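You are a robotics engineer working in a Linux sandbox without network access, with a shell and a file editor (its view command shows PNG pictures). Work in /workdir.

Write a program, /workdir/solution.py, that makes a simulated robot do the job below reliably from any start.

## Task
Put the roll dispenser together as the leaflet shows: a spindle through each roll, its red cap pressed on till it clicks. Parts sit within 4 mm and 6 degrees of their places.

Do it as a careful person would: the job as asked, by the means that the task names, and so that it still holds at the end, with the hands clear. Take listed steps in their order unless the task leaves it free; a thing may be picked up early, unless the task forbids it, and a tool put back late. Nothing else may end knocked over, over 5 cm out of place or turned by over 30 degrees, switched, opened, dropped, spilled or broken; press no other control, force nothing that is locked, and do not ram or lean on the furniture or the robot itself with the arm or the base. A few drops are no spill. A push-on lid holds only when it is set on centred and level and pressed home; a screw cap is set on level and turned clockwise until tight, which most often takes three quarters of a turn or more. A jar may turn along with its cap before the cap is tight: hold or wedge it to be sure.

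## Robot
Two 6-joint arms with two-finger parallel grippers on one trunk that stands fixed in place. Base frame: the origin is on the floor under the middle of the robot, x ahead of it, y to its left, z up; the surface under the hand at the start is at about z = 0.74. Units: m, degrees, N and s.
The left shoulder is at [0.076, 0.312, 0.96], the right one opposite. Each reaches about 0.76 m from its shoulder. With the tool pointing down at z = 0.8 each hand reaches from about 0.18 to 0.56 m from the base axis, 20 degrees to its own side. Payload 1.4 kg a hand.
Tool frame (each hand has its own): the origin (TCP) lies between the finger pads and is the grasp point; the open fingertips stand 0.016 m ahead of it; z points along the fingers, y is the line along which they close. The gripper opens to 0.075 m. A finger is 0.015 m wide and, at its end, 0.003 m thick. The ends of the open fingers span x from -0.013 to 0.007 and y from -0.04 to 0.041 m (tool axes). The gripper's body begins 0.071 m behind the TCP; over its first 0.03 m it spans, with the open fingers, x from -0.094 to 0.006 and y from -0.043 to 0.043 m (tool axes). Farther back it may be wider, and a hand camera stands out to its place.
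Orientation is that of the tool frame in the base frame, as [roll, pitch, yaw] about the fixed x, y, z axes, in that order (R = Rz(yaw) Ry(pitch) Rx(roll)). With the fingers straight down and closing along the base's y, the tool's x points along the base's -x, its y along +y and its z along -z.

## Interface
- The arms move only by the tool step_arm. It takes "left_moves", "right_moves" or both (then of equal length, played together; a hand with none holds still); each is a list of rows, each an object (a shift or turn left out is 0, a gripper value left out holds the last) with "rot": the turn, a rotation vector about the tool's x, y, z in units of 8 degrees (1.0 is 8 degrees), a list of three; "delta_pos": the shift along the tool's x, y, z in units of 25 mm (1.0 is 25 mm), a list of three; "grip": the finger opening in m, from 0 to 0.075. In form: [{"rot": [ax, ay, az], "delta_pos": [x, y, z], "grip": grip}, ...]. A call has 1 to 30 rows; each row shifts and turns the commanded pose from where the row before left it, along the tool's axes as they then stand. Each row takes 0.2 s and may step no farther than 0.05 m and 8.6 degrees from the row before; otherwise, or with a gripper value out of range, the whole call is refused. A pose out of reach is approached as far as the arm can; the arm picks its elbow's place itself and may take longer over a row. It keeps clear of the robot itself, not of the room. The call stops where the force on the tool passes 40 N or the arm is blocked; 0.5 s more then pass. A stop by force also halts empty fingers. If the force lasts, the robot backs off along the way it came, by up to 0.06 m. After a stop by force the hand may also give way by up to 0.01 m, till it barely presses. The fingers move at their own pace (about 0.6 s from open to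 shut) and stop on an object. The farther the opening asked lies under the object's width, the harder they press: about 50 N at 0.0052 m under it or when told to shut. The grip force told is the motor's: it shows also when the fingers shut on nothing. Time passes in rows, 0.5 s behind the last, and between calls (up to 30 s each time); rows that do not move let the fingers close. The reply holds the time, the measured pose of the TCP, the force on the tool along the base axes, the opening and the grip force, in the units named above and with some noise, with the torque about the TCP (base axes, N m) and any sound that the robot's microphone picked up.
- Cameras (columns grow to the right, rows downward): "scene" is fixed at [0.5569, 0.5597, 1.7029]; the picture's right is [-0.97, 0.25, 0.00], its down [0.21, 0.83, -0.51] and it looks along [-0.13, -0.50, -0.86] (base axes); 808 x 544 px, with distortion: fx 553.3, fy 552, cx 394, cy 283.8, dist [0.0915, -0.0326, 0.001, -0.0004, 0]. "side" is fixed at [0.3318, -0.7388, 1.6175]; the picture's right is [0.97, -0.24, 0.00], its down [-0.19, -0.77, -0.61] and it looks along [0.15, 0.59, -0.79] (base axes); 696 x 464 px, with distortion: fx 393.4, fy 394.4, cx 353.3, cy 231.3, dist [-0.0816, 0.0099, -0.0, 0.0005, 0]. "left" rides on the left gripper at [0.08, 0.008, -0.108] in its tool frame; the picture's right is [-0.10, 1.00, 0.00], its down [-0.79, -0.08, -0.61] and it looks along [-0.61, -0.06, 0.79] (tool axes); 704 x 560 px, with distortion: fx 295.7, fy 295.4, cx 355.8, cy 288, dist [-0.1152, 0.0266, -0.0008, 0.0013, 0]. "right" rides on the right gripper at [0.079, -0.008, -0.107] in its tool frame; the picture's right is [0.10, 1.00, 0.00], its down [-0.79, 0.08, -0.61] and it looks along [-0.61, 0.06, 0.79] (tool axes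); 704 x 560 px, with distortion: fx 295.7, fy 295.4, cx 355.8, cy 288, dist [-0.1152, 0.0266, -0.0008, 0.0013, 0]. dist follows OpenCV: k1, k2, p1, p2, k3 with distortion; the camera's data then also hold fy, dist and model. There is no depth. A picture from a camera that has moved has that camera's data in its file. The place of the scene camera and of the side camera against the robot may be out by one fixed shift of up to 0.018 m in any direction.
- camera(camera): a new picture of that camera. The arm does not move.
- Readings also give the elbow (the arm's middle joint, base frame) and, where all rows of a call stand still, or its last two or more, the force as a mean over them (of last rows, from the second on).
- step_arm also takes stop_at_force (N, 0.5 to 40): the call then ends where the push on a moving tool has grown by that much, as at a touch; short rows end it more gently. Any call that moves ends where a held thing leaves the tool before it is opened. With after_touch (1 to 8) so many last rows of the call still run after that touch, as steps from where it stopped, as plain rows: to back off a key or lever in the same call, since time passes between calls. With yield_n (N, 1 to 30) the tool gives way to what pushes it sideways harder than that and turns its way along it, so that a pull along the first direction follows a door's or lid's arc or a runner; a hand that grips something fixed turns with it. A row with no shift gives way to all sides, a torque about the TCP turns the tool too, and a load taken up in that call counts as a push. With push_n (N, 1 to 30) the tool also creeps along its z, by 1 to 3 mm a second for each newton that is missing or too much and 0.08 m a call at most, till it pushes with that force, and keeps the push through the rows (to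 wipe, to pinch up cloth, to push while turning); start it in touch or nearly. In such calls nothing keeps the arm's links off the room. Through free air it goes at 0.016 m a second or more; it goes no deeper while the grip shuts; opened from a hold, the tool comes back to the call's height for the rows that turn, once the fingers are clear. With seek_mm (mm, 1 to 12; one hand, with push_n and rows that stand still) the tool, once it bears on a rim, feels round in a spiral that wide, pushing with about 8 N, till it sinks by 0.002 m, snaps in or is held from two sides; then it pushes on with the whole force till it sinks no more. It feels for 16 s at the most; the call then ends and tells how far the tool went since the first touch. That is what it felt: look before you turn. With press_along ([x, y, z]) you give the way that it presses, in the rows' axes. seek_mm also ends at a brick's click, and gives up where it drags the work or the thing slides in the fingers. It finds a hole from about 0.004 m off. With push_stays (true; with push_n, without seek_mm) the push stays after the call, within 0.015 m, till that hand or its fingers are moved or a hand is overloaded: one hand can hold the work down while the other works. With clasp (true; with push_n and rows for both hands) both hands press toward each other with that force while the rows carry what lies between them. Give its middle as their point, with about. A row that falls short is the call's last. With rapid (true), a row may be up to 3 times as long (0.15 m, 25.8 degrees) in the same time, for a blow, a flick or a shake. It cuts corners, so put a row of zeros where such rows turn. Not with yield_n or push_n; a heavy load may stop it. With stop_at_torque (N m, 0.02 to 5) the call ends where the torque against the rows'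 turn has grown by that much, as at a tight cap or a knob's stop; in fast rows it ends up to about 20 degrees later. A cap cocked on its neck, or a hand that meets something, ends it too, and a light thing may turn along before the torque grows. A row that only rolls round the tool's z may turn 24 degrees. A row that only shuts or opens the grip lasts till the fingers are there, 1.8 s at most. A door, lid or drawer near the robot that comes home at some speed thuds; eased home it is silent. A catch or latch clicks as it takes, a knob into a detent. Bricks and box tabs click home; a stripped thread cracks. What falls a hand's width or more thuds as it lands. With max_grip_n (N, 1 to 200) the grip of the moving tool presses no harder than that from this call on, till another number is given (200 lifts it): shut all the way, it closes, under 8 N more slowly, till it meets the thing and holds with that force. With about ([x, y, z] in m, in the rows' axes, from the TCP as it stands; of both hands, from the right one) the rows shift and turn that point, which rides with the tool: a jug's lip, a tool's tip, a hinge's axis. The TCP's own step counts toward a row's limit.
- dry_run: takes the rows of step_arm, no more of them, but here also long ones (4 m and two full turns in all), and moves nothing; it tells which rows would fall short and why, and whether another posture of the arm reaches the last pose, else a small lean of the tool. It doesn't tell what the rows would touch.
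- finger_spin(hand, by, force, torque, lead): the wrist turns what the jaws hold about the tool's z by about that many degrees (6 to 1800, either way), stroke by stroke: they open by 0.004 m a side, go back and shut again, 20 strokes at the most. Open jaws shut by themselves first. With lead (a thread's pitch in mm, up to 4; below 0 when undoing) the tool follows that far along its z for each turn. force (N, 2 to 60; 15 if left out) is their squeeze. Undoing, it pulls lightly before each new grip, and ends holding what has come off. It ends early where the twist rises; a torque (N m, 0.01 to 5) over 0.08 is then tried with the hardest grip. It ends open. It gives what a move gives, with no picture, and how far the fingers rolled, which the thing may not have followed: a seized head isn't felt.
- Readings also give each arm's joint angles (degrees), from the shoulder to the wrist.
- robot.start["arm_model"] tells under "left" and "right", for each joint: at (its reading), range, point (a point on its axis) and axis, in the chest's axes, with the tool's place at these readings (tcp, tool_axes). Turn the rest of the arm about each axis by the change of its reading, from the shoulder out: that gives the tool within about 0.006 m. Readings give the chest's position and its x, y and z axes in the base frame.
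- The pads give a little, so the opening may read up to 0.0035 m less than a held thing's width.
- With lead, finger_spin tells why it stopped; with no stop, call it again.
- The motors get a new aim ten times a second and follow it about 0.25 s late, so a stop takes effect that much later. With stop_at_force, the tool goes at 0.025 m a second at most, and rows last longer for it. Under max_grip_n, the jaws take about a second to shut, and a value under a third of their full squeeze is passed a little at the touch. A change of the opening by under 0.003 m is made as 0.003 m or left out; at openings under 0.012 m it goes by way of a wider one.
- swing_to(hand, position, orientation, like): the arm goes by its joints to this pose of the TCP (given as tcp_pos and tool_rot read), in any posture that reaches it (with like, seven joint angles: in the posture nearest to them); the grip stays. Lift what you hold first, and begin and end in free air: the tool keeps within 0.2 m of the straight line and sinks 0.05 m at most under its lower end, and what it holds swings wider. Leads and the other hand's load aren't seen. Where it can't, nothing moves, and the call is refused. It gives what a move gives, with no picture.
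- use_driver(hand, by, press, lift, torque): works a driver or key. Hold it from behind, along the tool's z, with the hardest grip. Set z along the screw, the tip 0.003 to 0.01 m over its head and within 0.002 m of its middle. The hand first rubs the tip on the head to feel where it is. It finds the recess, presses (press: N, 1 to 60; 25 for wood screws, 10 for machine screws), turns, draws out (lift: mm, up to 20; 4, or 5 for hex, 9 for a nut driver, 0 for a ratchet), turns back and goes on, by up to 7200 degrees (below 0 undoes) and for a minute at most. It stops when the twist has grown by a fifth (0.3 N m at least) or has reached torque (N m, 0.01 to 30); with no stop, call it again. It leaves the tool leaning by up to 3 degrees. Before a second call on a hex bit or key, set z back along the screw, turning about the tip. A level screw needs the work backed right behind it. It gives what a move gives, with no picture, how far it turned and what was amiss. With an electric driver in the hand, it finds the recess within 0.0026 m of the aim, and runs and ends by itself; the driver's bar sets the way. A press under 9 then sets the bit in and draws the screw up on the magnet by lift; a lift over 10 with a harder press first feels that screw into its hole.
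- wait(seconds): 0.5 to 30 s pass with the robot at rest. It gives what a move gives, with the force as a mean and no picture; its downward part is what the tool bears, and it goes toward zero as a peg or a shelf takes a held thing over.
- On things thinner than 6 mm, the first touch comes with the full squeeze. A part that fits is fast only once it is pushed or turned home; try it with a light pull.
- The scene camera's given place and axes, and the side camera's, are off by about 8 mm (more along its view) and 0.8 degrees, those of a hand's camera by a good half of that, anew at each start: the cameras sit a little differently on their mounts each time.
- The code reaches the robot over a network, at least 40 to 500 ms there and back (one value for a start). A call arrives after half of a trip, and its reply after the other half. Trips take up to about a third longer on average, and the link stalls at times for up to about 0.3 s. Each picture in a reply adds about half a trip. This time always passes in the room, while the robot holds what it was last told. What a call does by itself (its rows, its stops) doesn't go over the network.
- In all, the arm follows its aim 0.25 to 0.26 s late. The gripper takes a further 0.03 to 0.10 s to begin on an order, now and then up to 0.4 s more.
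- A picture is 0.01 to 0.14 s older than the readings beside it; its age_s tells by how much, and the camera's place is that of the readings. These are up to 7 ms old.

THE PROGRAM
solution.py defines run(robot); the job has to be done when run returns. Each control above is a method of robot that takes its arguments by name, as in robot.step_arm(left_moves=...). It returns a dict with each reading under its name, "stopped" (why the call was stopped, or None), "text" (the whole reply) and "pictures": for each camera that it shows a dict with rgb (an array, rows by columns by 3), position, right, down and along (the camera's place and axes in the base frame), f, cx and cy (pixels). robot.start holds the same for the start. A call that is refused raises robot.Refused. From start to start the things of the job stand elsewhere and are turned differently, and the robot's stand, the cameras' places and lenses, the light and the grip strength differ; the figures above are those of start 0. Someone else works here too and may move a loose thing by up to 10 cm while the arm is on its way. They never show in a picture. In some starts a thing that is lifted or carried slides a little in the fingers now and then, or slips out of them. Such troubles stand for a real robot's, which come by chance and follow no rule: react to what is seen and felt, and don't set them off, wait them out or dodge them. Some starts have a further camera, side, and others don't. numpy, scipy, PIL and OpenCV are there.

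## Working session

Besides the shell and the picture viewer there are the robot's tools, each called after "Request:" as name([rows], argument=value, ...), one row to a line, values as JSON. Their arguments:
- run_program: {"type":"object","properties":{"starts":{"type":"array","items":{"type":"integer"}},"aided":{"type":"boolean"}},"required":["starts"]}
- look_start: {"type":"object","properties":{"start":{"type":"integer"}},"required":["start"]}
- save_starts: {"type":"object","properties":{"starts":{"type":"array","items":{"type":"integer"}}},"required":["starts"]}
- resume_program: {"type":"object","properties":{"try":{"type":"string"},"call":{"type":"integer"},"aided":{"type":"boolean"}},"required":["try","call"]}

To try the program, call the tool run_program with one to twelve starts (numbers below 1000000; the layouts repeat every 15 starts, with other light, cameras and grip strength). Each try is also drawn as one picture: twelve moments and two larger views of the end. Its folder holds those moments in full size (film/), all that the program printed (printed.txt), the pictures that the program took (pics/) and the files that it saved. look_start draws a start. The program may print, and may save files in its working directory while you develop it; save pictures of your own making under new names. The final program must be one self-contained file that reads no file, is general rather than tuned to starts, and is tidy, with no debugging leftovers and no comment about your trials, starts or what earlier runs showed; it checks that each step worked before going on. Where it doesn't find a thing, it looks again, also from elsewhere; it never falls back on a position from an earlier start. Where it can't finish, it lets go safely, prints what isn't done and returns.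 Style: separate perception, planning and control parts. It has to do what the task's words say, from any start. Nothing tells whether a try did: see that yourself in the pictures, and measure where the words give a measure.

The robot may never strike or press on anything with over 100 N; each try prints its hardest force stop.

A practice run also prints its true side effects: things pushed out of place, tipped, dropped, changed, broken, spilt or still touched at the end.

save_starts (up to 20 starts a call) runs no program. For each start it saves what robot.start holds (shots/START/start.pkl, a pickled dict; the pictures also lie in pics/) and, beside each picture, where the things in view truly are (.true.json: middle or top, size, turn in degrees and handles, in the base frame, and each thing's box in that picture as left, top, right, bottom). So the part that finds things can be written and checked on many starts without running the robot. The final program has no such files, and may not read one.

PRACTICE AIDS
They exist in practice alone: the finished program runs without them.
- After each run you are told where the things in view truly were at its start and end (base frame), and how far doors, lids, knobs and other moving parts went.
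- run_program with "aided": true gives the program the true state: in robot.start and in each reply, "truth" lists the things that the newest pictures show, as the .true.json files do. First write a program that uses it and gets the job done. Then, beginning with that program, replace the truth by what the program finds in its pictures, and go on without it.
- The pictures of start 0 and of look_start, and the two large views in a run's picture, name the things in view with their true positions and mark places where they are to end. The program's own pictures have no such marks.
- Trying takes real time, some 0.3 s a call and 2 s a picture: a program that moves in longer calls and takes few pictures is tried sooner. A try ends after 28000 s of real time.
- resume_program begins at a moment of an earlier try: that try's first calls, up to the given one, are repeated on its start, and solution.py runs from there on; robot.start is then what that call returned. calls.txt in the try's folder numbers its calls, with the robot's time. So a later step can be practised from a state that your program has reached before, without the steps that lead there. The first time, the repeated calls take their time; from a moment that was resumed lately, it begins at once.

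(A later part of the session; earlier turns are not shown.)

```bash
cd /workdir && wc -l src/*.py && cat src/a_geom.py src/b_kin.py src/c_shape.py
```

```text
   130 src/a_geom.py
    83 src/b_kin.py
   264 src/c_shape.py
   202 src/d_belief.py
   196 src/e_view.py
   318 src/f_eyes.py
   238 src/g_plan.py
   266 src/h_work.py
   144 src/i_arms.py
   221 src/j_hands.py
   386 src/k_job.py
     2 src/l_run.py
    54 src/x_dev.py
    31 src/x_e1.py
    62 src/x_e2.py
   121 src/x_e3.py
  2718 total
"""Assembles the roll dispenser: three rolls, three spindles, three caps and the guide bar.

The parts of this file: geometry, kinematics, shapes, perception, planning, control, the job.
Lengths are in metres and angles in radians; poses are 4 x 4 matrices in the base frame.
"""
import functools
import itertools
from collections import namedtuple

import cv2
import numpy as np
from scipy.spatial import ConvexHull, cKDTree
from scipy.spatial.transform import Rotation

# ======================================================================================
# Geometry
# ======================================================================================
MM = 0.001
DEG = np.pi / 180
EX, EY, EZ = np.eye(3)
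TABLE = 0.74
norm = np.linalg.norm


def unit(v):
    v = np.asarray(v, float)
    return v / np.maximum(norm(v, axis=-1, keepdims=True), 1e-12)


def turn(vector):
    """Rotation matrix of a rotation vector."""
    return cv2.Rodrigues(np.asarray(vector, float))[0]


def turn_vector(R):
    return Rotation.from_matrix(R).as_rotvec()


def pose(p=(0, 0, 0), R=None):
    T = np.eye(4)
    T[:3, 3] = p
    if R is not None:
        T[:3, :3] = R
    return T


def spun(vector):
    return pose(R=turn(vector))


HALF_TURN = spun(EZ * np.pi)
BOTH_WAYS = (np.eye(4), HALF_TURN)


def flat_pose(x, y, z, yaw):
    return pose((x, y, z), turn(EZ * yaw))


def inverse(T):
    return pose(-T[:3, :3].T @ T[:3, 3], T[:3, :3].T)


def apply(T, points):
    return np.asarray(points) @ T[:3, :3].T + T[:3, 3]


def shifted(T, shift):
    T = np.array(T)
    T[..., :3, 3] += shift
    return T


def nudged(T, twist):
    """T shifted by twist[:3] and turned about its own origin by twist[3:] (outer axes)."""
    return pose(T[:3, 3] + twist[:3], turn(twist[3:]) @ T[:3, :3])


def twist_between(A, B):
    """The twist with nudged(A, twist) == B."""
    return np.r_[B[:3, 3] - A[:3, 3], turn_vector(B[:3, :3] @ A[:3, :3].T)]


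def twist_turn(R):
    """The matrix that turns both halves of a twist."""
    return np.kron(np.eye(2), R)


def twist_carry(lever):
    """The matrix that gives a rigid body's twist at a point that lies by the lever from its origin."""
    M = np.eye(6)
    M[:3, 3:] = np.cross(np.eye(3), lever).T
    return M


def spread(shift, angle):
    """Covariance of a twist from standard deviations in mm and degrees (one or three of each)."""
    return np.diag(np.r_[np.ones(3) * shift * MM, np.ones(3) * angle * DEG] ** 2)


def heading(T):
    return np.arctan2(T[1, 0], T[0, 0])


def levelled(T):
    """A round thing's pose, rolled about its x axis till its y axis is level."""
    across = np.cross(EZ, T[:3, 0])
    if norm(across) < 0.05:
        return T
    return pose(T[:3, 3], np.c_[T[:3, 0], unit(across), np.cross(T[:3, 0], unit(across))])


def wrap(angle, period=2 * np.pi):
    return (angle + period / 2) % period - period / 2


def ramp(value, low, high):
    return np.clip((value - low) / (high - low), 0, 1)


def lattice(*axes):
    return np.array(list(itertools.product(*axes)), float)


def line_of_poses(A, B, step, angle_step=6 * DEG):
    """Evenly spaced poses from A (left out) to B."""
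    twist = twist_between(A, B)
    count = max(1, int(np.ceil(max(norm(twist[:3]) / step, norm(twist[3:]) / angle_step))))
    return [nudged(A, twist * k / count) for k in range(1, count + 1)]


# ======================================================================================
# Kinematics
# ======================================================================================
SIDE = {'left': 1.0, 'right': -1.0}
HANDS = tuple(SIDE)
OTHER = {'left': 'right', 'right': 'left'}
SHOULDER_OFFSET, UPPER_ARM, FOREARM, WRIST_DROP = 0.02, 0.264, (0.245, 0.06), 0.074
ELBOW_KINK = np.arctan2(FOREARM[1], FOREARM[0])
WRIST_IN_TOOL = np.array([-0.044, 0.0, -0.1663])
TOOL_DOWN = np.diag([-1.0, 1.0, -1.0])
JOINT_LOW = np.array([-110, -60, 2, -88, -88, -118]) * DEG
JOINT_HIGH = np.array([110, 118, 175, 88, 88, 118]) * DEG
JOINT_STIFFNESS = np.array([200.0, 200.0, 200.0, 11.0, 11.0, 11.0])
OPEN = 0.075


def shoulder(hand):
    return np.array([0.06, 0.3 * SIDE[hand], 0.96])


def chain(q):
    """The tool's pose, and a point on and the direction of each joint's axis, seen from the shoulder."""
    R = turn(EZ * q[0])
    pitch_axis = R[:, 1]
    points = [np.zeros(3), R[:, 0] * SHOULDER_OFFSET]
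    R = R @ turn(EY * q[1])
    points.append(points[-1] + R[:, 2] * UPPER_ARM)
    R = R @ turn(EY * (q[2] - np.pi / 2))
    points.append(points[-1] + R[:, 0] * FOREARM[0] + R[:, 2] * FOREARM[1])
    R = R @ turn(EY * (q[3] - np.pi / 2))
    wrist, yaw_axis = points[-1] - R[:, 2] * WRIST_DROP, R[:, 0]
    R = R @ turn(EX * q[4])
    roll_axis = R[:, 2]
    R = R @ turn(EZ * q[5]) @ TOOL_DOWN
    axes = [EZ, pitch_axis, pitch_axis, pitch_axis, yaw_axis, roll_axis]
    return pose(wrist - R @ WRIST_IN_TOOL, R), np.array(points + [wrist, wrist]), np.array(axes)


def solve_joints(T):
    """Joint angles for one pose or a stack of poses seen from the shoulder (elbow straight if too far)."""
    R = T[..., :3, :3]
    w = T[..., :3, 3] + R @ WRIST_IN_TOOL
    q1 = np.arctan2(w[..., 1], w[..., 0])
    out = np.stack([np.cos(q1), np.sin(q1), 0 * q1], -1)
    up = -R[..., :, 2]
    q5 = np.arcsin(np.clip(-(up * np.cross(EZ, out)).sum(-1), -1, 1))
    lean = np.arctan2((up * out).sum(-1), up[..., 2])
    yaw_axis = out * np.cos(lean)[..., None] - EZ * np.sin(lean)[..., None]
    q6 = np.arctan2((-R[..., :, 0] * np.cross(up, yaw_axis)).sum(-1), (-R[..., :, 0] * yaw_axis).sum(-1))
    r = np.hypot(w[..., 0], w[..., 1]) - SHOULDER_OFFSET + WRIST_DROP * np.sin(lean)
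    z = w[..., 2] + WRIST_DROP * np.cos(lean)
    fore = np.hypot(*FOREARM)
    bend = np.arccos(np.clip((r * r + z * z - UPPER_ARM ** 2 - fore ** 2) / (2 * UPPER_ARM * fore), -1, 1))
    q2 = np.arctan2(r, z) - np.arctan2(fore * np.sin(bend), UPPER_ARM + fore * np.cos(bend))
    q3 = bend + ELBOW_KINK
    return np.stack([q1, q2, q3, lean + np.pi - q2 - q3, q5, q6], -1)


def joint_room(q):
    """How far the joints stay from their limits and the elbow from being straight."""
    return np.minimum(np.minimum(q - JOINT_LOW, JOINT_HIGH - q).min(-1), (q[..., 2] - ELBOW_KINK - 14 * DEG) / 2)


def mount_gap(tools):
    """Roughly how far the hand stays, at each of the poses, from the platform and the arms' feet."""
    corners = np.array([(104, 0, -116), (0, 45, -85), (0, -45, -85), (-94, 45, -85), (-94, -45, -85), (-44, 0, -166)])
    x, y, z = np.moveaxis(tools[..., :3, :3] @ corners.T * MM + tools[..., :3, 3:], -2, 0)
    gaps = np.maximum(np.minimum(np.maximum(x - 0.17, z - 0.86), x - 0.11), np.abs(y) - 0.44)
    return (gaps - (0, 0, 0, 0, 0, 0.04)).min(-1)


def arm_balls(points):
    """Centres and radii of balls that cover an arm down to its wrist."""
    chainline = [(points[1], points[2], 6, 0.045), (points[2], points[3], 6, 0.045), (points[3], points[4], 3, 0.045)]
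    return (np.vstack([np.linspace(a, b, count) for a, b, count, _ in chainline]),
            np.concatenate([np.full(count, radius) for _, _, count, radius in chainline]))


def tool_turn(azimuth=0.0, lean=0.0, spin=0.0):
    """Fingers down, spun about their axis, then leant outward along the given azimuth."""
    return turn(EZ * azimuth) @ turn(EY * -lean) @ turn(EZ * spin) @ TOOL_DOWN


# ======================================================================================
# Shapes of the parts and of the gripper (drawn in mm)
# ======================================================================================
PALE, GREY, DARK, RED, GREEN, BROWN, BLUE = range(7)
Outline = namedtuple('Outline', 'point tangent outward colour')


class Shape:
    """Convex pieces (for hiding and for clearance) and the edges that a camera can see."""

    def __init__(self, spacing=3.0):
        self.spacing = spacing * MM
        self.corners, self.creases, self.tubes, self.patches = [], [], [], []

    def bulk(self, corners):
        """A convex piece whose edges are not looked for."""
        self.corners.append(np.array(corners, float) * MM)
        return self

    def hull(self, corners, colour):
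        """A convex piece with sharp edges."""
        corners = self.bulk(corners).corners[-1]
        planes = self.planes_of(corners)
        touches = np.abs(corners @ planes[:, :3].T + planes[:, 3]) < 1e-7
        for i, j in itertools.combinations(range(len(corners)), 2):
            normals = planes[touches[i] & touches[j], :3]
            if len(normals) == 2 and normals[0] @ normals[1] < 0.9:
                for point in self.along(corners[i], corners[j]):
                    self.creases.append((point, unit(corners[j] - corners[i]), *normals, np.zeros(3), colour, True))
        return self

    def prism(self, xs, section, colour):
        return self.hull([(x, y, z) for x in xs for y, z in section], colour)

    def turned(self, profile, T=np.eye(4)):
        """A round piece about T's x axis: (x, radius, colour from there on), outside to the left of the line."""
        colours = [entry[2] for entry in profile]
        profile = np.array([entry[:2] for entry in profile], float) * MM
        steps = unit(np.diff(profile, axis=0))
        normals = np.c_[-steps[:, 1], steps[:, 0]]
        origin, axis = T[:3, 3], T[:3, 0]

        def spokes(count):
            angles = np.arange(count) * 2 * np.pi / count
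            return np.outer(np.cos(angles), T[:3, 1]) + np.outer(np.sin(angles), T[:3, 2])
        for k, (x, r) in enumerate(profile[1:-1]):
            colour, away = colours[k + 1], np.zeros(3)
            if normals[k] @ normals[k + 1] > 0.999:
                colour, away = (colours[k], axis) if colour == GREY else (colour, -axis)
            for spoke in spokes(20 if r < 7 * MM else 36):
                before, after = normals[k:k + 2] @ [axis, spoke]
                point = origin + x * axis + r * spoke
                self.creases.append((point, np.cross(axis, spoke), before, after, away, colour, False))
        for (x0, r0), (x1, r1), colour in zip(profile, profile[1:], colours):
            if r0 == r1 and x1 > x0:
                self.tubes.append((self.along(origin + x0 * axis, origin + x1 * axis), axis, r0, colour))
        widest = profile[profile[:, 1] == profile[:, 1].max()][[0, -1]]
        return self.bulk(np.vstack([origin + x * axis + r * spokes(12) for x, r in widest]) / MM)

    def patch(self, xs, ys, zs, colour):
        """Points inside the thing that show this colour from all sides."""
        self.patches.append((lattice(xs, ys, zs) * MM, colour))
        return self

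    def along(self, a, b):
        count = max(1, int(norm(b - a) / self.spacing + 0.37))
        return a + np.outer((np.arange(count) + 0.5) / count, b - a)

    @staticmethod
    def planes_of(corners):
        planes = ConvexHull(corners).equations
        return planes[np.unique(planes.round(6) + 0.0, axis=0, return_index=True)[1]]

    def done(self):
        """Packs the pieces into one array and drops the edges where two of them join."""
        planes = [self.planes_of(corners) for corners in self.corners]
        self.planes = np.array([np.resize(p, (max(map(len, planes)), 4)) for p in planes])
        self.low, self.high = np.vstack(self.corners).min(0), np.vstack(self.corners).max(0)
        if self.creases:
            point, tangent, n1, n2, away, colour, may_join = (np.array(c) for c in zip(*self.creases))
            apart = 0.3 * MM * unit(n1 - n2)
            keep = ~may_join | (np.minimum(self.distance(point + apart), self.distance(point - apart)) > -0.05 * MM)
            self.creases = [c[keep] for c in (point, tangent, n1, n2, away, colour)]
        return self

    def skin(self, spacing):
        """Points on the pieces' faces, about this far apart."""
        points = []
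        for corners in self.corners:
            for face in corners[ConvexHull(corners).simplices]:
                count = int(norm(face - np.roll(face, 1, 0), axis=1).max() / spacing * 1.5) + 2
                shares = lattice(*[np.linspace(0, 1, count)] * 2)
                shares = shares[shares.sum(1) < 1.001]
                points.append(face[0] + shares @ (face[1:] - face[0]))
        points = np.vstack(self.corners + points)
        first = np.unique(np.round(points / spacing), axis=0, return_index=True)[1]
        return np.unique(np.vstack(self.corners + [points[first]]), axis=0)

    def distance(self, points):
        """Distance of points from the nearest piece (never too large; below zero inside)."""
        flat = self.planes.reshape(-1, 4)
        heights = flat[:, :3] @ points.T + flat[:, 3:]
        return heights.reshape(*self.planes.shape[:2], len(points)).max(1).min(0)

    def hides(self, points, eye, grown=-0.3 * MM):
        """Which points lie behind a piece as seen from the eye."""
        rays = eye - points
        cuts = (np.array([self.low - 3 * MM, self.high + 3 * MM])[:, None] - points) / np.where(rays == 0, 1e-9, rays)
        hidden = np.maximum(cuts.min(0).max(1), 0) < np.minimum(cuts.max(0).min(1), 1)
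        flat = self.planes.reshape(-1, 4)
        size = (hidden.sum(), *self.planes.shape[:2])
        height = (points[hidden] @ flat[:, :3].T + flat[:, 3] - grown).reshape(size)
        slope = (rays[hidden] @ flat[:, :3].T).reshape(size)
        cut = -height / np.where(np.abs(slope) < 1e-9, 1e-9, slope)
        enter = np.where(slope <= -1e-9, cut, 0).max(2)
        leave = np.where(slope > -1e-9, cut, 1).min(2)
        hidden[hidden] = (np.maximum(enter, 0) < leave).any(1)
        return hidden

    def outline(self, eye):
        """The edge points that show from the eye; outward leads off their colour, and is zero for mere folds."""
        point, tangent, n1, n2, away, colour = self.creases
        view = unit(eye - point)
        facing = np.sort(np.c_[(view * n1).sum(1), (view * n2).sum(1)])
        rim = facing[:, 0] < 0
        seen = np.where(rim, facing[:, 1] > 0.05, facing[:, 0] > 0.1)
        parts = [(point[seen], tangent[seen], (unit(n1 + n2) * rim[:, None] + away)[seen], colour[seen])]
        for centres, axis, radius, colour in self.tubes:
            toward = eye - centres[0] - axis * (axis @ (eye - centres[0]))
            ratio = radius / norm(toward)
            for sign in (1, -1) if ratio < 0.9 else ():
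                out = ratio * unit(toward) + sign * np.sqrt(1 - ratio ** 2) * np.cross(axis, unit(toward))
                same = np.ones((len(centres), 1))
                parts.append((centres + radius * out, same * axis, same * out, np.full(len(centres), colour)))
        edges = Outline(*(np.concatenate(c) for c in zip(*parts)))
        return subset(edges, ~self.hides(edges.point, eye))


def subset(edges, keep):
    return Outline(*(column[keep] for column in edges))


UPRIGHT = turn(EY * -np.pi / 2)
CRADLES = (0.076, 0.016, -0.044)
AXIS_HEIGHT, WALL, PLATE_TOP, PEG_ROW = 0.0355, 0.113, 0.013, -0.089
REST_SLOTS = [pose((0.011, y, 0.021)) for y in (-0.06, 0.0, 0.06)]
SPINDLE_HALF, KNOB_FACE, CAP_HALF = 0.133, 0.111, 0.012


def frame_shape():
    """Origin under the plate's middle, x toward the knobs, y away from the pegs."""
    shape = Shape(4.0).hull(lattice((-113, 113), (-104, 104), (0, 13)), GREY)
    ends = [-74] + [y / MM + d for y in CRADLES[::-1] for d in (-7.5, 7.5)] + [104]
    for side in (1, -1):
        xs = (side * 105, side * 113)
        shape.hull(lattice(xs, (-74, 104), (13, 28.4)), GREY)
        for a, b in zip(ends[::2], ends[1::2]):
            shape.prism(xs, [(a, 28.4), (b, 28.4), (b, 54), (b - 4, 58), (a + 4, 58), (a, 54)], GREY)
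        peg = pose((side * 0.09, PEG_ROW, 0), UPRIGHT)
        shape.turned([(13, 4, GREY), (28, 4, GREY), (31, 2.3, GREY), (31, 0, GREY)], peg)
        for y in CRADLES:
            rail = [(y / MM + side * d, z) for d, z in [(9.5, 13), (20, 24.1), (24.1, 24.1), (13, 13)]]
            shape.prism((-80, 80), rail, GREY)
    shape.patch((-107, 0, 107), range(-60, 101, 32), [12], PALE)
    return shape.patch(range(-99, 100, 33), [-95], [12], PALE).done()


def roll_shape(colour):
    """A card core, and a pale label with two green stripes round the middle."""
    wrapper = GREY if colour == PALE else colour
    label = [(-25.3, 22, GREY), (-23, 22, GREEN), (-20, 22, GREY), (20, 22, GREEN), (23, 22, GREY), (25.3, 22, wrapper)]
    profile = [(-70, 12, BROWN), (-100, 12, BROWN), (-100, 22, wrapper), *(label[1:-1] if colour == PALE else label),
               (100, 22, wrapper), (100, 12, BROWN), (70, 12, BROWN)]
    return Shape().turned(profile).patch((-92, -65, -38, 38, 65, 92), (-14, 14), [0], colour).done()


def with_spindle(shape, T):
    """x points from the tip to the knob."""
    shaft = [(-133, 0), (-133, 3.1), (-128.4, 6), (111, 6)]
    knob = [(111, 6), (111, 12.6), (112, 13.6), (132, 13.6), (133, 12.6), (133, 0)]
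    return shape.turned([(x, r, GREY) for x, r in shaft], T).turned([(x, r, DARK) for x, r in knob], T)


def spindle_shape():
    shape = with_spindle(Shape(), np.eye(4))
    return shape.patch(range(-125, 101, 25), [0], [0], GREY).patch((117, 127), (-7, 7), [0], DARK).done()


def cap_shape():
    """x points out of the bore."""
    profile = [(-12, 0), (-12, 12), (-10.2, 13.8), (12, 13.8), (12, 0)]
    return Shape().turned([(x, r, RED) for x, r in profile]).patch((-8, 8), (-9, 0, 9), [0], RED).done()


def bar_shape():
    shape = Shape(4.0).hull(lattice((-110, 110), (-10, 10), (-11, 11)), GREY)
    for x, side in itertools.product((-0.09, 0.09), (1, -1)):
        hole = pose((x, 0, 0), turn(EY * side * np.pi / 2))
        shape.turned([(11, 6, GREY), (11, 5, GREY), (6, 5, GREY)], hole).corners.pop()
    return shape.patch(range(-105, 106, 30), (-5, 5), [0], GREY).done()


@functools.lru_cache(maxsize=None)
def rest_shape(loaded=False):
    """Origin under the board's middle; the spindles lie along x, in three pairs of V blocks."""
    shape = Shape(4.0).hull(lattice((-100, 100), (-80, 80), (0, 5)), BROWN)
    for x, y, side in itertools.product((-80, 80), (-60, 0, 60), (1, -1)):
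        section = [(2, 5), (2, 15), (12, 24), (16, 22), (16, 5)]
        shape.bulk([(x + dx, y + side * dy, z) for dx in (-6, 6) for dy, z in section])
    shape.patch(range(-90, 91, 45), (-75, -30, 30, 75), [5], BROWN)
    if loaded:
        for slot in REST_SLOTS:
            with_spindle(shape, slot)
        shape.patch((128, 138), (-60, 0, 60), [21], DARK).patch(range(-110, 111, 55), (-60, 0, 60), [21], GREY)
    return shape.done()


def leaflet_shape():
    """Origin under the middle of the sheet's lower edge, y to the back."""
    shape = Shape(8.0).prism((-210, 210), [(0, 0), (1, 0), (151, 265), (150, 265)], PALE)
    shape.bulk([(x, y, z) for x in (-205, 205) for y, z in [(10, 0), (193, 0), (128, 212)]])
    shape.patch(range(-200, 201, 50), [4], [7], PALE).patch((-203, 203), [45], [80], PALE)
    return shape.patch(range(-200, 201, 50), [-12], [0], BLUE).patch((-222, 222), [0], [0], BLUE).done()


@functools.lru_cache(maxsize=None)
def mount_shape():
    """The robot's platform, with its pole and the arms' feet, in the base frame."""
    shape = Shape().bulk(lattice((-80, 170), (-440, 440), (800, 860)))
    for x, y, top in ((60, 300, 1000), (60, -300, 1000), (-25, 0, 1700)):
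        shape.bulk(lattice((x - 38, x + 38), (y - 38, y + 38), (860, top)))
    return shape.done()


FINGER_FRONT = [(6.1, 23.0, -48), (6.1, 14.6, -28), (5.3, 7.6, -9), (6, 4.9, 4), (6, 2.7, 16), (6, 0, 16)]
FINGER_BACK = [(-5.4, 0, 16), (-21.8, 0.15, -3), (-40.5, 1.6, -23)]


@functools.lru_cache(maxsize=None)
def gripper_shape(opening):
    """The hand in the tool frame with its camera as the last piece; opening in whole mm."""
    sections = [(16, -6, 2.7), (-9, -28, 7.6), (-30, -48, 15.5), (-50, -92, 24), (-72, -94, 24)]
    shape = Shape()
    for side, pair in itertools.product((1, -1), zip(sections, sections[1:])):
        shape.bulk([(x, side * (opening / 2 + y), z) for z, back, thick in pair for x in (back, 6) for y in (0, thick)])
    shape.bulk(lattice((-94, 8), (-45, 45), (-101, -72))).bulk(lattice((-10, 8), (-45, 45), (-72, -63)))
    shape.bulk([(-44 + 34 * np.cos(a), 34 * np.sin(a), z) for a in np.arange(8) * np.pi / 4 for z in (-101, -170)])
    return shape.bulk([*lattice([-12], (-6, 6), (-138, -120)), *lattice((66, 104), (-24, 24), (-138, -94))]).done()


class FingerEdges:
    """The fingers' silhouette, which shows a hand's camera where it sits on the hand."""

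    def __init__(self, opening):
        line = np.array(FINGER_FRONT + FINGER_BACK) * MM + EY * opening / 2
        pairs = [(a * (1, side, 1), b * (1, side, 1), side) for side in (1, -1) for a, b in zip(line, line[1:])]
        self.parts = [(p, unit(b - a), side) for a, b, side in pairs for p in Shape(2.0).along(a, b)]

    def outline(self, eye):
        point, tangent, side = (np.array(c) for c in zip(*self.parts))
        outward = unit(np.cross(tangent, eye - point)) * side[:, None]
        return Outline(point, tangent, outward, np.full(len(point), DARK))
```

```bash
cd /workdir && cat src/d_belief.py src/e_view.py
```

```text
# ======================================================================================
# Perception: the estimate of where everything is
# ======================================================================================
ROLLS = ('green roll', 'white roll', 'brown roll')
SPINDLES = ('spindle 1', 'spindle 2', 'spindle 3')
CAPS = ('cap 1', 'cap 2', 'cap 3')
THINGS = ('leaflet', 'frame', 'rest', *ROLLS, 'bar', *SPINDLES, *CAPS)
FIXED_CAMERAS = ('scene', 'side')
ARM_SLACK = spread(0.9, 0.13)


def make_shapes():
    return {'frame': frame_shape(), 'rest': rest_shape(), 'bar': bar_shape(), 'leaflet': leaflet_shape(),
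            **dict(zip(ROLLS, map(roll_shape, (GREEN, PALE, BROWN)))),
            **dict.fromkeys(SPINDLES, spindle_shape()), **dict.fromkeys(CAPS, cap_shape())}


def stance(name):
    """How a thing lies on the table, as its pose over the origin."""
    if name in SPINDLES:
        return pose((0, 0, TABLE + 0.010), turn(EY * -1.8 * DEG))
    return pose((0, 0, TABLE + (0.022 if name in ROLLS else 0.0137 if name in CAPS else 0.011 if name == 'bar' else 0)))


def lying(shift, yaw):
    """Covariance of a thing on the table whose place (mm) and turn (degrees) are uncertain."""
    return spread((shift, shift, 0.4), (0.15, 0.15, yaw))


def grip_play(local, shift, angle):
    """Covariance of a held thing that may have slid and turned about the grasp point."""
    carry = twist_carry(local[:3, 3])
    return carry @ spread(shift, angle) @ carry.T


class Belief:
    """A tree of uncertain poses with one joint covariance (an iterated Kalman filter).

    Each arm has a shoulder, offsets of its joints' readings, some slack at the tool, which is
    forgotten as the arm moves, and a camera. A thing hangs on the table, a hand or another thing.
    """

    def __init__(self):
        names = [f'{part} {hand}' for hand in HANDS for part in ('shoulder', 'joints', 'camera')]
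        names += [*HANDS, *THINGS, *(f'camera {name}' for name in FIXED_CAMERAS)]
        self.slot = {name: slice(6 * k, 6 * k + 6) for k, name in enumerate(names)}
        self.cov = np.zeros((6 * len(names),) * 2)
        self.parent, self.local, self.read_joints, self.lost_at = {}, {}, {}, {}
        self.table_top, self.mouth_votes = None, dict.fromkeys(CAPS, 0.0)
        self.opening = dict.fromkeys(HANDS, OPEN)
        self.shapes = make_shapes()
        for hand in HANDS:
            self.put(f'shoulder {hand}', None, pose(shoulder(hand)), spread(3, 0.4))
            self.put(f'joints {hand}', f'shoulder {hand}', np.zeros(6), np.eye(6) * (2.2 * DEG) ** 2)
            self.put(hand, f'joints {hand}', np.eye(4), ARM_SLACK)

    def put(self, name, parent, local, cov):
        """Sets a pose anew, with its covariance in the parent's axes."""
        slot = self.slot[name]
        self.parent[name], self.local[name] = parent, local
        self.cov[slot], self.cov[:, slot] = 0, 0
        self.cov[slot, slot] = cov

    def snapshot(self):
        return dict(self.parent), dict(self.local), self.cov.copy()

    def restore(self, snapshot):
        self.parent, self.local, self.cov = (part.copy() for part in snapshot)

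    def loosen(self, name, cov):
        self.cov[self.slot[name], self.slot[name]] += cov

    def forget(self, name):
        """What hangs on a forgotten thing is known again once that is found."""
        if self.knows(name):
            self.lost_at[name] = self.pose(name)[:3, 3]
        self.parent.pop(name, None)
        self.mouth_votes[name] = 0.0

    def play(self, name, wide):
        """How far a thing may have crept since it was last seen or, if wide, have been nudged."""
        if self.parent[name] is None:
            return lying(8, 5) if wide else spread((0.2, 0.2, 0.05), (0.02, 0.02, 0.08))
        if self.parent[name] in HANDS:
            return grip_play(self.local[name], *(((7, 0.5, 5), (1.5, 7, 1)) if wide else ((0.4, 0.1, 0.4), (0.1, 0.4, 0.1))))
        return spread((4, 2.5, 2.5), 1.5) if wide else spread((0.5, 0.1, 0.1), 0.05)

    def grasped(self, name, hand):
        """The closing jaws centre a thing between them and square it to their faces."""
        T = self.relative(name, hand)[0]
        if name != 'frame':
            along, across = unit(T[:3, 0] * (1, 0, 1)), EY if T[1, 1] > 0 else -EY
            T = pose(T[:3, 3] * (1, 0, 1), np.c_[along, across, np.cross(along, across)])
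        self.put(name, hand, T, grip_play(T, (1.5, 0.5, 1.5), (0.7, 1.0, 0.5)))

    def laid_down(self, name):
        T = self.pose(name)
        self.put(name, None, flat_pose(*T[:2, 3], 0, heading(T)) @ stance(name), lying(3, 2))

    def seated(self, names, cradle):
        """The one of these things that sits on a cradle's axis, or None."""
        fitted = [name for name in names if self.parent.get(name) == 'frame']
        return next((name for name in fitted if norm(self.local[name][1:3, 3] - (CRADLES[cradle], AXIS_HEIGHT)) < 0.006), None)

    def load(self, hand):
        """The thing that the hand carries, or None."""
        return next(iter(self.children(hand)), None)

    def knows(self, name):
        return name is None or name in self.parent and self.knows(self.parent[name])

    def known(self):
        return [name for name in THINGS if self.knows(name)]

    def children(self, name):
        return [child for child in self.known() if self.parent[child] == name]

    def set_reading(self, hand, tool):
        """Takes the tool's pose as the motors tell it."""
        q = solve_joints(shifted(tool, -shoulder(hand)))
        way = norm((q - self.read_joints.get(hand, q)) * (1, 1, 1, 0.5, 0.5, 0.2))
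        self.read_joints[hand] = q
        if way > 0.1 * DEG:
            kept, slot = 0.9 * np.exp(-way / 0.25), self.slot[hand]
            self.local[hand] = nudged(np.eye(4), kept * twist_between(np.eye(4), self.local[hand]))
            self.cov[slot] *= kept
            self.cov[:, slot] *= kept
            self.loosen(hand, (1 - kept ** 2) * ARM_SLACK)
            self.loosen(f'joints {hand}', np.eye(6) * min(way, 0.5) * (0.04 * DEG) ** 2)

    def joints(self, hand):
        return self.read_joints[hand] + self.local[f'joints {hand}']

    def step(self, name):
        """A pose in its parent's frame, and the twist of it that each of its six states gives."""
        if not name.startswith('joints'):
            return self.local[name], np.eye(6)
        T, points, axes = chain(self.joints(name.split()[1]))
        return T, np.vstack([np.cross(axes, T[:3, 3] - points).T, axes.T])

    def pose(self, name):
        return np.eye(4) if name is None else self.pose(self.parent[name]) @ self.step(name)[0]

    def locate(self, name):
        """A pose in the base frame, and its twist as a linear function of the state."""
        if name is None:
            return np.eye(4), np.zeros((6, len(self.cov)))
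        outer, J = self.locate(self.parent[name])
        local, own = self.step(name)
        T = outer @ local
        J = twist_carry(T[:3, 3] - outer[:3, 3]) @ J
        J[:, self.slot[name]] += twist_turn(outer[:3, :3]) @ own
        return T, J

    def relative(self, name, base):
        """The same, seen from another pose of the tree."""
        (T, J), (B, K) = self.locate(name), self.locate(base)
        return inverse(B) @ T, twist_turn(B[:3, :3].T) @ (J - twist_carry(T[:3, 3] - B[:3, 3]) @ K)

    def expected(self, name, base):
        T, H = self.relative(name, base)
        return T, H @ self.cov @ H.T

    def surprise(self, name, camera, sighting):
        """Squared Mahalanobis distance of a sighting from what is expected."""
        T, cov = self.expected(name, camera)
        miss = sighting.weights @ twist_between(T, sighting.pose) + sighting.rest
        return miss @ np.linalg.solve(sighting.weights @ cov @ sighting.weights.T + np.eye(6), miss)

    def learn(self, name, camera, sighting):
        before, change = dict(self.local), np.zeros(len(self.cov))
        for _ in range(3):
            T, H = self.relative(name, camera)
            H = sighting.weights @ H
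            miss = sighting.weights @ twist_between(T, sighting.pose) + sighting.rest
            gain = np.linalg.solve(H @ self.cov @ H.T + np.eye(6), H @ self.cov).T
            change = gain @ (miss + H @ change)
            for key, value in before.items():
                step = change[self.slot[key]]
                self.local[key] = value + step if value.ndim == 1 else nudged(value, step)
        self.cov -= gain @ H @ self.cov
        self.cov = (self.cov + self.cov.T) / 2

    # ---- the arms as they truly stand ----
    def joints_for(self, hand, tools):
        """True joint angles that bring the tool to these poses, and the room that they leave."""
        tools = np.asarray(tools)
        q = solve_joints(inverse(self.pose(f'shoulder {hand}')) @ tools @ inverse(self.local[hand]))
        room = np.minimum(joint_room(q - self.local[f'joints {hand}']), (q[..., 2] - ELBOW_KINK - 10 * DEG) / 2)
        return q, np.minimum(room, (mount_gap(tools) - 5 * MM) * 0.4 * DEG / MM)

    def tool_at(self, hand, q):
        return self.pose(f'shoulder {hand}') @ chain(q)[0] @ self.local[hand]

    def balls(self, hand, q=None):
        centres, radii = arm_balls(chain(self.joints(hand) if q is None else q)[1])
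        return apply(self.pose(f'shoulder {hand}'), centres), radii

    def gripper(self, hand):
        return gripper_shape(round(self.opening[hand] / MM))


# ======================================================================================
# Perception: fitting a shape to a picture
# ======================================================================================
Sighting = namedtuple('Sighting', 'pose weights rest count matched coloured evidence share')


class View:
    """One picture: its lens, maps of how well each pixel suits each colour, and where the robot hides it."""

    def __init__(self, picture, table_tone=None):
        self.focus = np.array([picture['f'], picture.get('fy', picture['f'])])
        self.centre = np.array([picture['cx'], picture['cy']])
        self.distortion = np.r_[picture.get('dist', []), np.zeros(5)][:5]
        rgb = cv2.GaussianBlur(picture['rgb'].astype(np.float32), (0, 0), 0.7)
        self.size = np.array(rgb.shape[1::-1])
        self.red = rgb[..., 0]
        self.contrast = rgb - 0.6 * rgb.mean(2, keepdims=True)
        red, green, blue = np.log(cv2.GaussianBlur(rgb, (0, 0), 0.7) + 4).transpose(2, 0, 1)
        tones = np.dstack([red - blue, red + blue - 2 * green, (red + green + blue) / 3])
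        self.table_tone = self.find_table(tones, table_tone)
        warm, pink, light = (tones - self.table_tone.astype(np.float32)).transpose(2, 0, 1)
        plain = ramp(warm, 0.05, 0.16) * ramp(warm, 0.75, 0.5) * ramp(np.abs(pink), 0.45, 0.25)
        self.colours = np.array([
            plain * ramp(light, -0.3, 0.1),
            plain * ramp(light, -0.9, -0.5),
            ramp(light, -0.35, -0.7) * ramp(np.abs(pink), 0.5, 0.3) * ramp(warm, 0.9, 0.6) * ramp(warm, 0, 0.1),
            ramp(pink, 0.25, 0.55) * ramp(warm, 0.4, 0.7),
            ramp(pink, -0.5, -0.9) * ramp(warm + pink, 0.1, -0.3),
            ramp(warm, 0.5, 0.75) * ramp(pink, 0.35, 0.15) * ramp(warm + pink, 0.2, 0.45),
            ramp(warm, 0.16, 0.08) * ramp(np.abs(pink), 0.16, 0.08) * ramp(light, -0.8, -0.5)])
        self.open = np.pad(np.ones(self.size[::-1] - 8, np.uint8), 4)

    @staticmethod
    def find_table(tones, guess):
        """The table is the bluest large surface."""
        tones = tones[::4, ::4].reshape(-1, 3)
        tones = tones[tones[:, 2] > 3.7]
        tone = np.median(tones[tones[:, 0] <= np.percentile(tones[:, 0], 12)], 0) if guess is None else guess
        for _ in range(3):
            near = norm(tones[:, :2] - tone[:2], axis=1) < 0.07
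            if near.mean() > 0.04:
                tone = np.median(tones[near], 0)
        return tone

    def project(self, points):
        """Pixels of points in the camera's frame; far outside the picture for what the lens can't see."""
        flat = points[..., :2] / np.maximum(points[..., 2:], 1e-3)
        x, y = flat[..., :1], flat[..., 1:]
        k1, k2, p1, p2, k3 = self.distortion
        r2 = np.minimum(x * x + y * y, 3.0)
        bent = flat * (1 + r2 * (k1 + r2 * (k2 + r2 * k3)) + 2 * (p1 * y + p2 * x)) + r2 * (p2, p1)
        return bent * self.focus + self.centre

    def cover(self, points, margin=3):
        """Marks the convex hull of the points as hidden."""
        points = points[points[:, 2] > 0.02]
        if len(points) > 2:
            hull = cv2.convexHull(np.clip(self.project(points), -3000, 3000).astype(np.int32))
            cv2.fillConvexPoly(self.open, hull, 0)
            cv2.polylines(self.open, [hull], True, 0, 2 * margin + 1)

    def index(self, pixels):
        pixels = np.clip(pixels + 0.5, 0, self.size - 1).astype(np.int32)
        return pixels[..., 1], pixels[..., 0]

    def shows(self, pixels):
        return self.open[self.index(pixels)] > 0

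    def suits(self, pixels, colour):
        return self.colours[(colour, *self.index(pixels))]

    def redness(self, pixels):
        return self.red[self.index(pixels)] + 1

    def sample(self, pixels):
        pixels = pixels.astype(np.float32)
        return cv2.remap(self.contrast, pixels, None, cv2.INTER_LINEAR, borderMode=cv2.BORDER_REPLICATE)


class Fitter:
    """Finds the pose, in the camera's frame, that lays a shape's edges on those of a picture."""

    def __init__(self, view, shape, others=()):
        self.view, self.shape, self.others = view, shape, others
        self.random, self.whole = np.random.default_rng(0), 1

    def in_plain_view(self, points):
        plain = self.view.shows(self.view.project(points))
        for shape, other in self.others:
            back = inverse(other)
            plain &= ~shape.hides(apply(back, points), back[:3, 3], 2 * MM)
        return plain

    def shows_patch(self, T, number):
        points, colour = self.shape.patches[number]
        pixels = self.view.project(apply(T, points))
        return (self.view.suits(pixels, colour) * self.view.shows(pixels)).mean() > 0.4

    def visible(self, T):
        """The edges that neither point at the camera nor lie behind other things."""
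        eye = inverse(T)[:3, 3]
        edges = self.shape.outline(eye)
        keep = norm(np.cross(edges.tangent, unit(edges.point - eye)), axis=1) > 0.3
        self.whole = keep.sum()
        for shape, other in self.others:
            back = inverse(other)
            keep[keep] = ~shape.hides(apply(back @ T, edges.point[keep]), back[:3, 3], 0.0)
        return subset(edges, keep & (apply(T, edges.point)[:, 2] > 0.03))

    def laid(self, edges, T):
        """Pixels, outward normals, the pixels' change with a twist, and pixels to a metre."""
        points = apply(T, edges.point)
        pixels = self.view.project(points)
        lens = (self.view.project(points[:, None] + 1e-5 * np.eye(3)) - pixels[:, None]).transpose(0, 2, 1) / 1e-5
        along = unit(np.einsum('nij,nj->ni', lens, edges.tangent @ T[:3, :3].T))
        normals = along[:, ::-1] * (-1, 1)
        facing = np.einsum('ni,nij,nj->n', normals, lens, edges.outward @ T[:3, :3].T)
        J = np.concatenate([lens, np.cross((points - T[:3, 3])[:, None], lens)], 2)
        return pixels, normals * np.where(facing < 0, -1, 1)[:, None], J, self.view.focus[0] / points[:, 2]

    def scatter(self, T, cov):
        """Tries many poses drawn from the prior, in ever narrower rounds, by the colours along the outline."""
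        view, edges = self.view, self.visible(T)
        edges = subset(edges, (np.abs(view.project(apply(T, edges.point)) - view.centre) < view.size * 0.6).all(1))
        rim = edges.outward.any(1)
        edges = subset(edges, np.argsort(self.random.random(len(rim)) * np.where(rim, 1, 3))[:180])
        if len(edges.point) < 8:
            return T
        rim = edges.outward.any(1)
        values, vectors = np.linalg.eigh(cov)
        root = vectors * np.sqrt(np.maximum(values, 0))
        centre, width = np.zeros(6), 1.3
        for _ in range(6):
            pixels, normals, J, scale = self.laid(edges, nudged(T, root @ centre))
            blur = width * np.percentile(norm(np.einsum('ni,nik->nk', normals, J @ root), axis=1), 80)
            if blur < 0.9:
                break
            draws = self.random.normal(size=(1500 if blur > 6 else 500, 6)) * width
            tried = pixels + (draws @ (J @ root).reshape(-1, 6).T).reshape(len(draws), -1, 2)
            step = normals * np.clip(np.minimum(blur / 2, 4 * MM * scale), 2, 8)[:, None]
            gain = rim * (view.suits(tried - step, edges.colour) - view.suits(tried + step, edges.colour))
            if blur < 8:
                jump = np.abs(view.sample(tried + 1.2 * normals) - view.sample(tried - 1.2 * normals)).sum(2)
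                gain = gain + 0.6 * jump / (jump + 15)
            score = (gain * view.shows(tried)).mean(1) - 0.002 * ((centre + draws) ** 2).sum(1)
            best = np.argsort(-score)[:8]
            best = best[norm((tried[best] - tried[best[0]]).mean(1), axis=1) < blur / 2]
            centre, width = centre + draws[best].mean(0), width * 0.42
        return nudged(T, root @ centre)

    def find_edges(self, edges, pixels, normals, reach):
        """How far along each normal the likeliest edge lies, and how clear it is."""
        offsets = np.arange(-reach - 1, reach + 1.01, 0.5)
        line = pixels[:, None] + normals[:, None] * offsets[:, None]
        aside = (normals[:, ::-1] * (1, -1))[:, None]
        profile = sum(self.view.sample(line + k * aside) for k in (-1, 0, 1)) / 3
        slope = norm(profile[:, 2:] - profile[:, :-2], axis=2)
        middle, line, offsets = slope[:, 1:-1], line[:, 2:-2], offsets[2:-2]
        colour, step = edges.colour[:, None], 2 * normals[:, None]
        sides = self.view.suits(line - step, colour) - self.view.suits(line + step, colour)
        score = middle / (middle + 4) * (1 + 0.7 * sides * edges.outward.any(1)[:, None])
        score *= np.exp(-(offsets / reach) ** 2) * ((middle >= slope[:, 2:]) & (middle > slope[:, :-2]) & (middle > 1.8))
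        rows, best = np.arange(len(pixels)), score.argmax(1)
        a, b, c = (slope[rows, best + k] for k in range(3))
        return offsets[best] + 0.25 * (a - c) / np.minimum(a - 2 * b + c, -1e-6), (score.max(1) > 0) * np.minimum(b / 6, 1)

    def fit(self, expected, cov, floor=spread(0.25, 0.1)):
        """The sighting nearest to the expected pose, or None where too little of the shape is in view."""
        cov = cov + spread(0.3, 0.15)
        T, stiffness = self.scatter(expected, cov), np.linalg.inv(cov)
        for turn_number, reach in enumerate((4, 3, 2, 2)):
            if turn_number % 2 == 0:
                edges = self.visible(T)
                edges = subset(edges, self.view.shows(self.view.project(apply(T, edges.point))))
                if len(edges.point) < 10:
                    return None
            pixels, normals, J, scale = self.laid(edges, T)
            J = np.einsum('ni,nik->nk', normals, J)
            offsets, clear = self.find_edges(edges, pixels, normals, reach)
            noise = 0.5 * np.sqrt(max(1.0, clear.sum() / 50))
            step, strayed = np.zeros(6), twist_between(expected, T)
            for _ in range(5):
                weight = clear / (1 + ((offsets - J @ step) / (0.35 * reach)) ** 2) ** 2 / noise ** 2
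                step = np.linalg.solve(J.T * weight @ J + stiffness, J.T * weight @ offsets - stiffness @ strayed)
            T = nudged(T, step)
        misses, rim = offsets - J @ step, edges.outward.any(1)
        swell = rim * np.hypot(0.3, 0.25 * MM * scale)
        packed = np.linalg.qr(np.c_[J, swell, misses] * np.sqrt(weight)[:, None], mode='r')[:6]
        A, bias, rest = packed[:, :6], packed[:, 6], packed[:, 7]
        whiten = np.linalg.inv(np.linalg.cholesky(np.eye(6) + np.outer(bias, bias) + A @ floor @ A.T))
        hits = (clear > 0) & (np.abs(misses) < 1.1)
        inside = self.view.suits(pixels - 2.5 * normals, edges.colour)[rim]
        return Sighting(T, whiten @ A, whiten @ rest, len(hits), hits.mean(), inside.mean() if rim.any() else 0.0,
                        (clear * hits).sum() - 0.6 * (~hits).sum(), len(hits) / self.whole)
```

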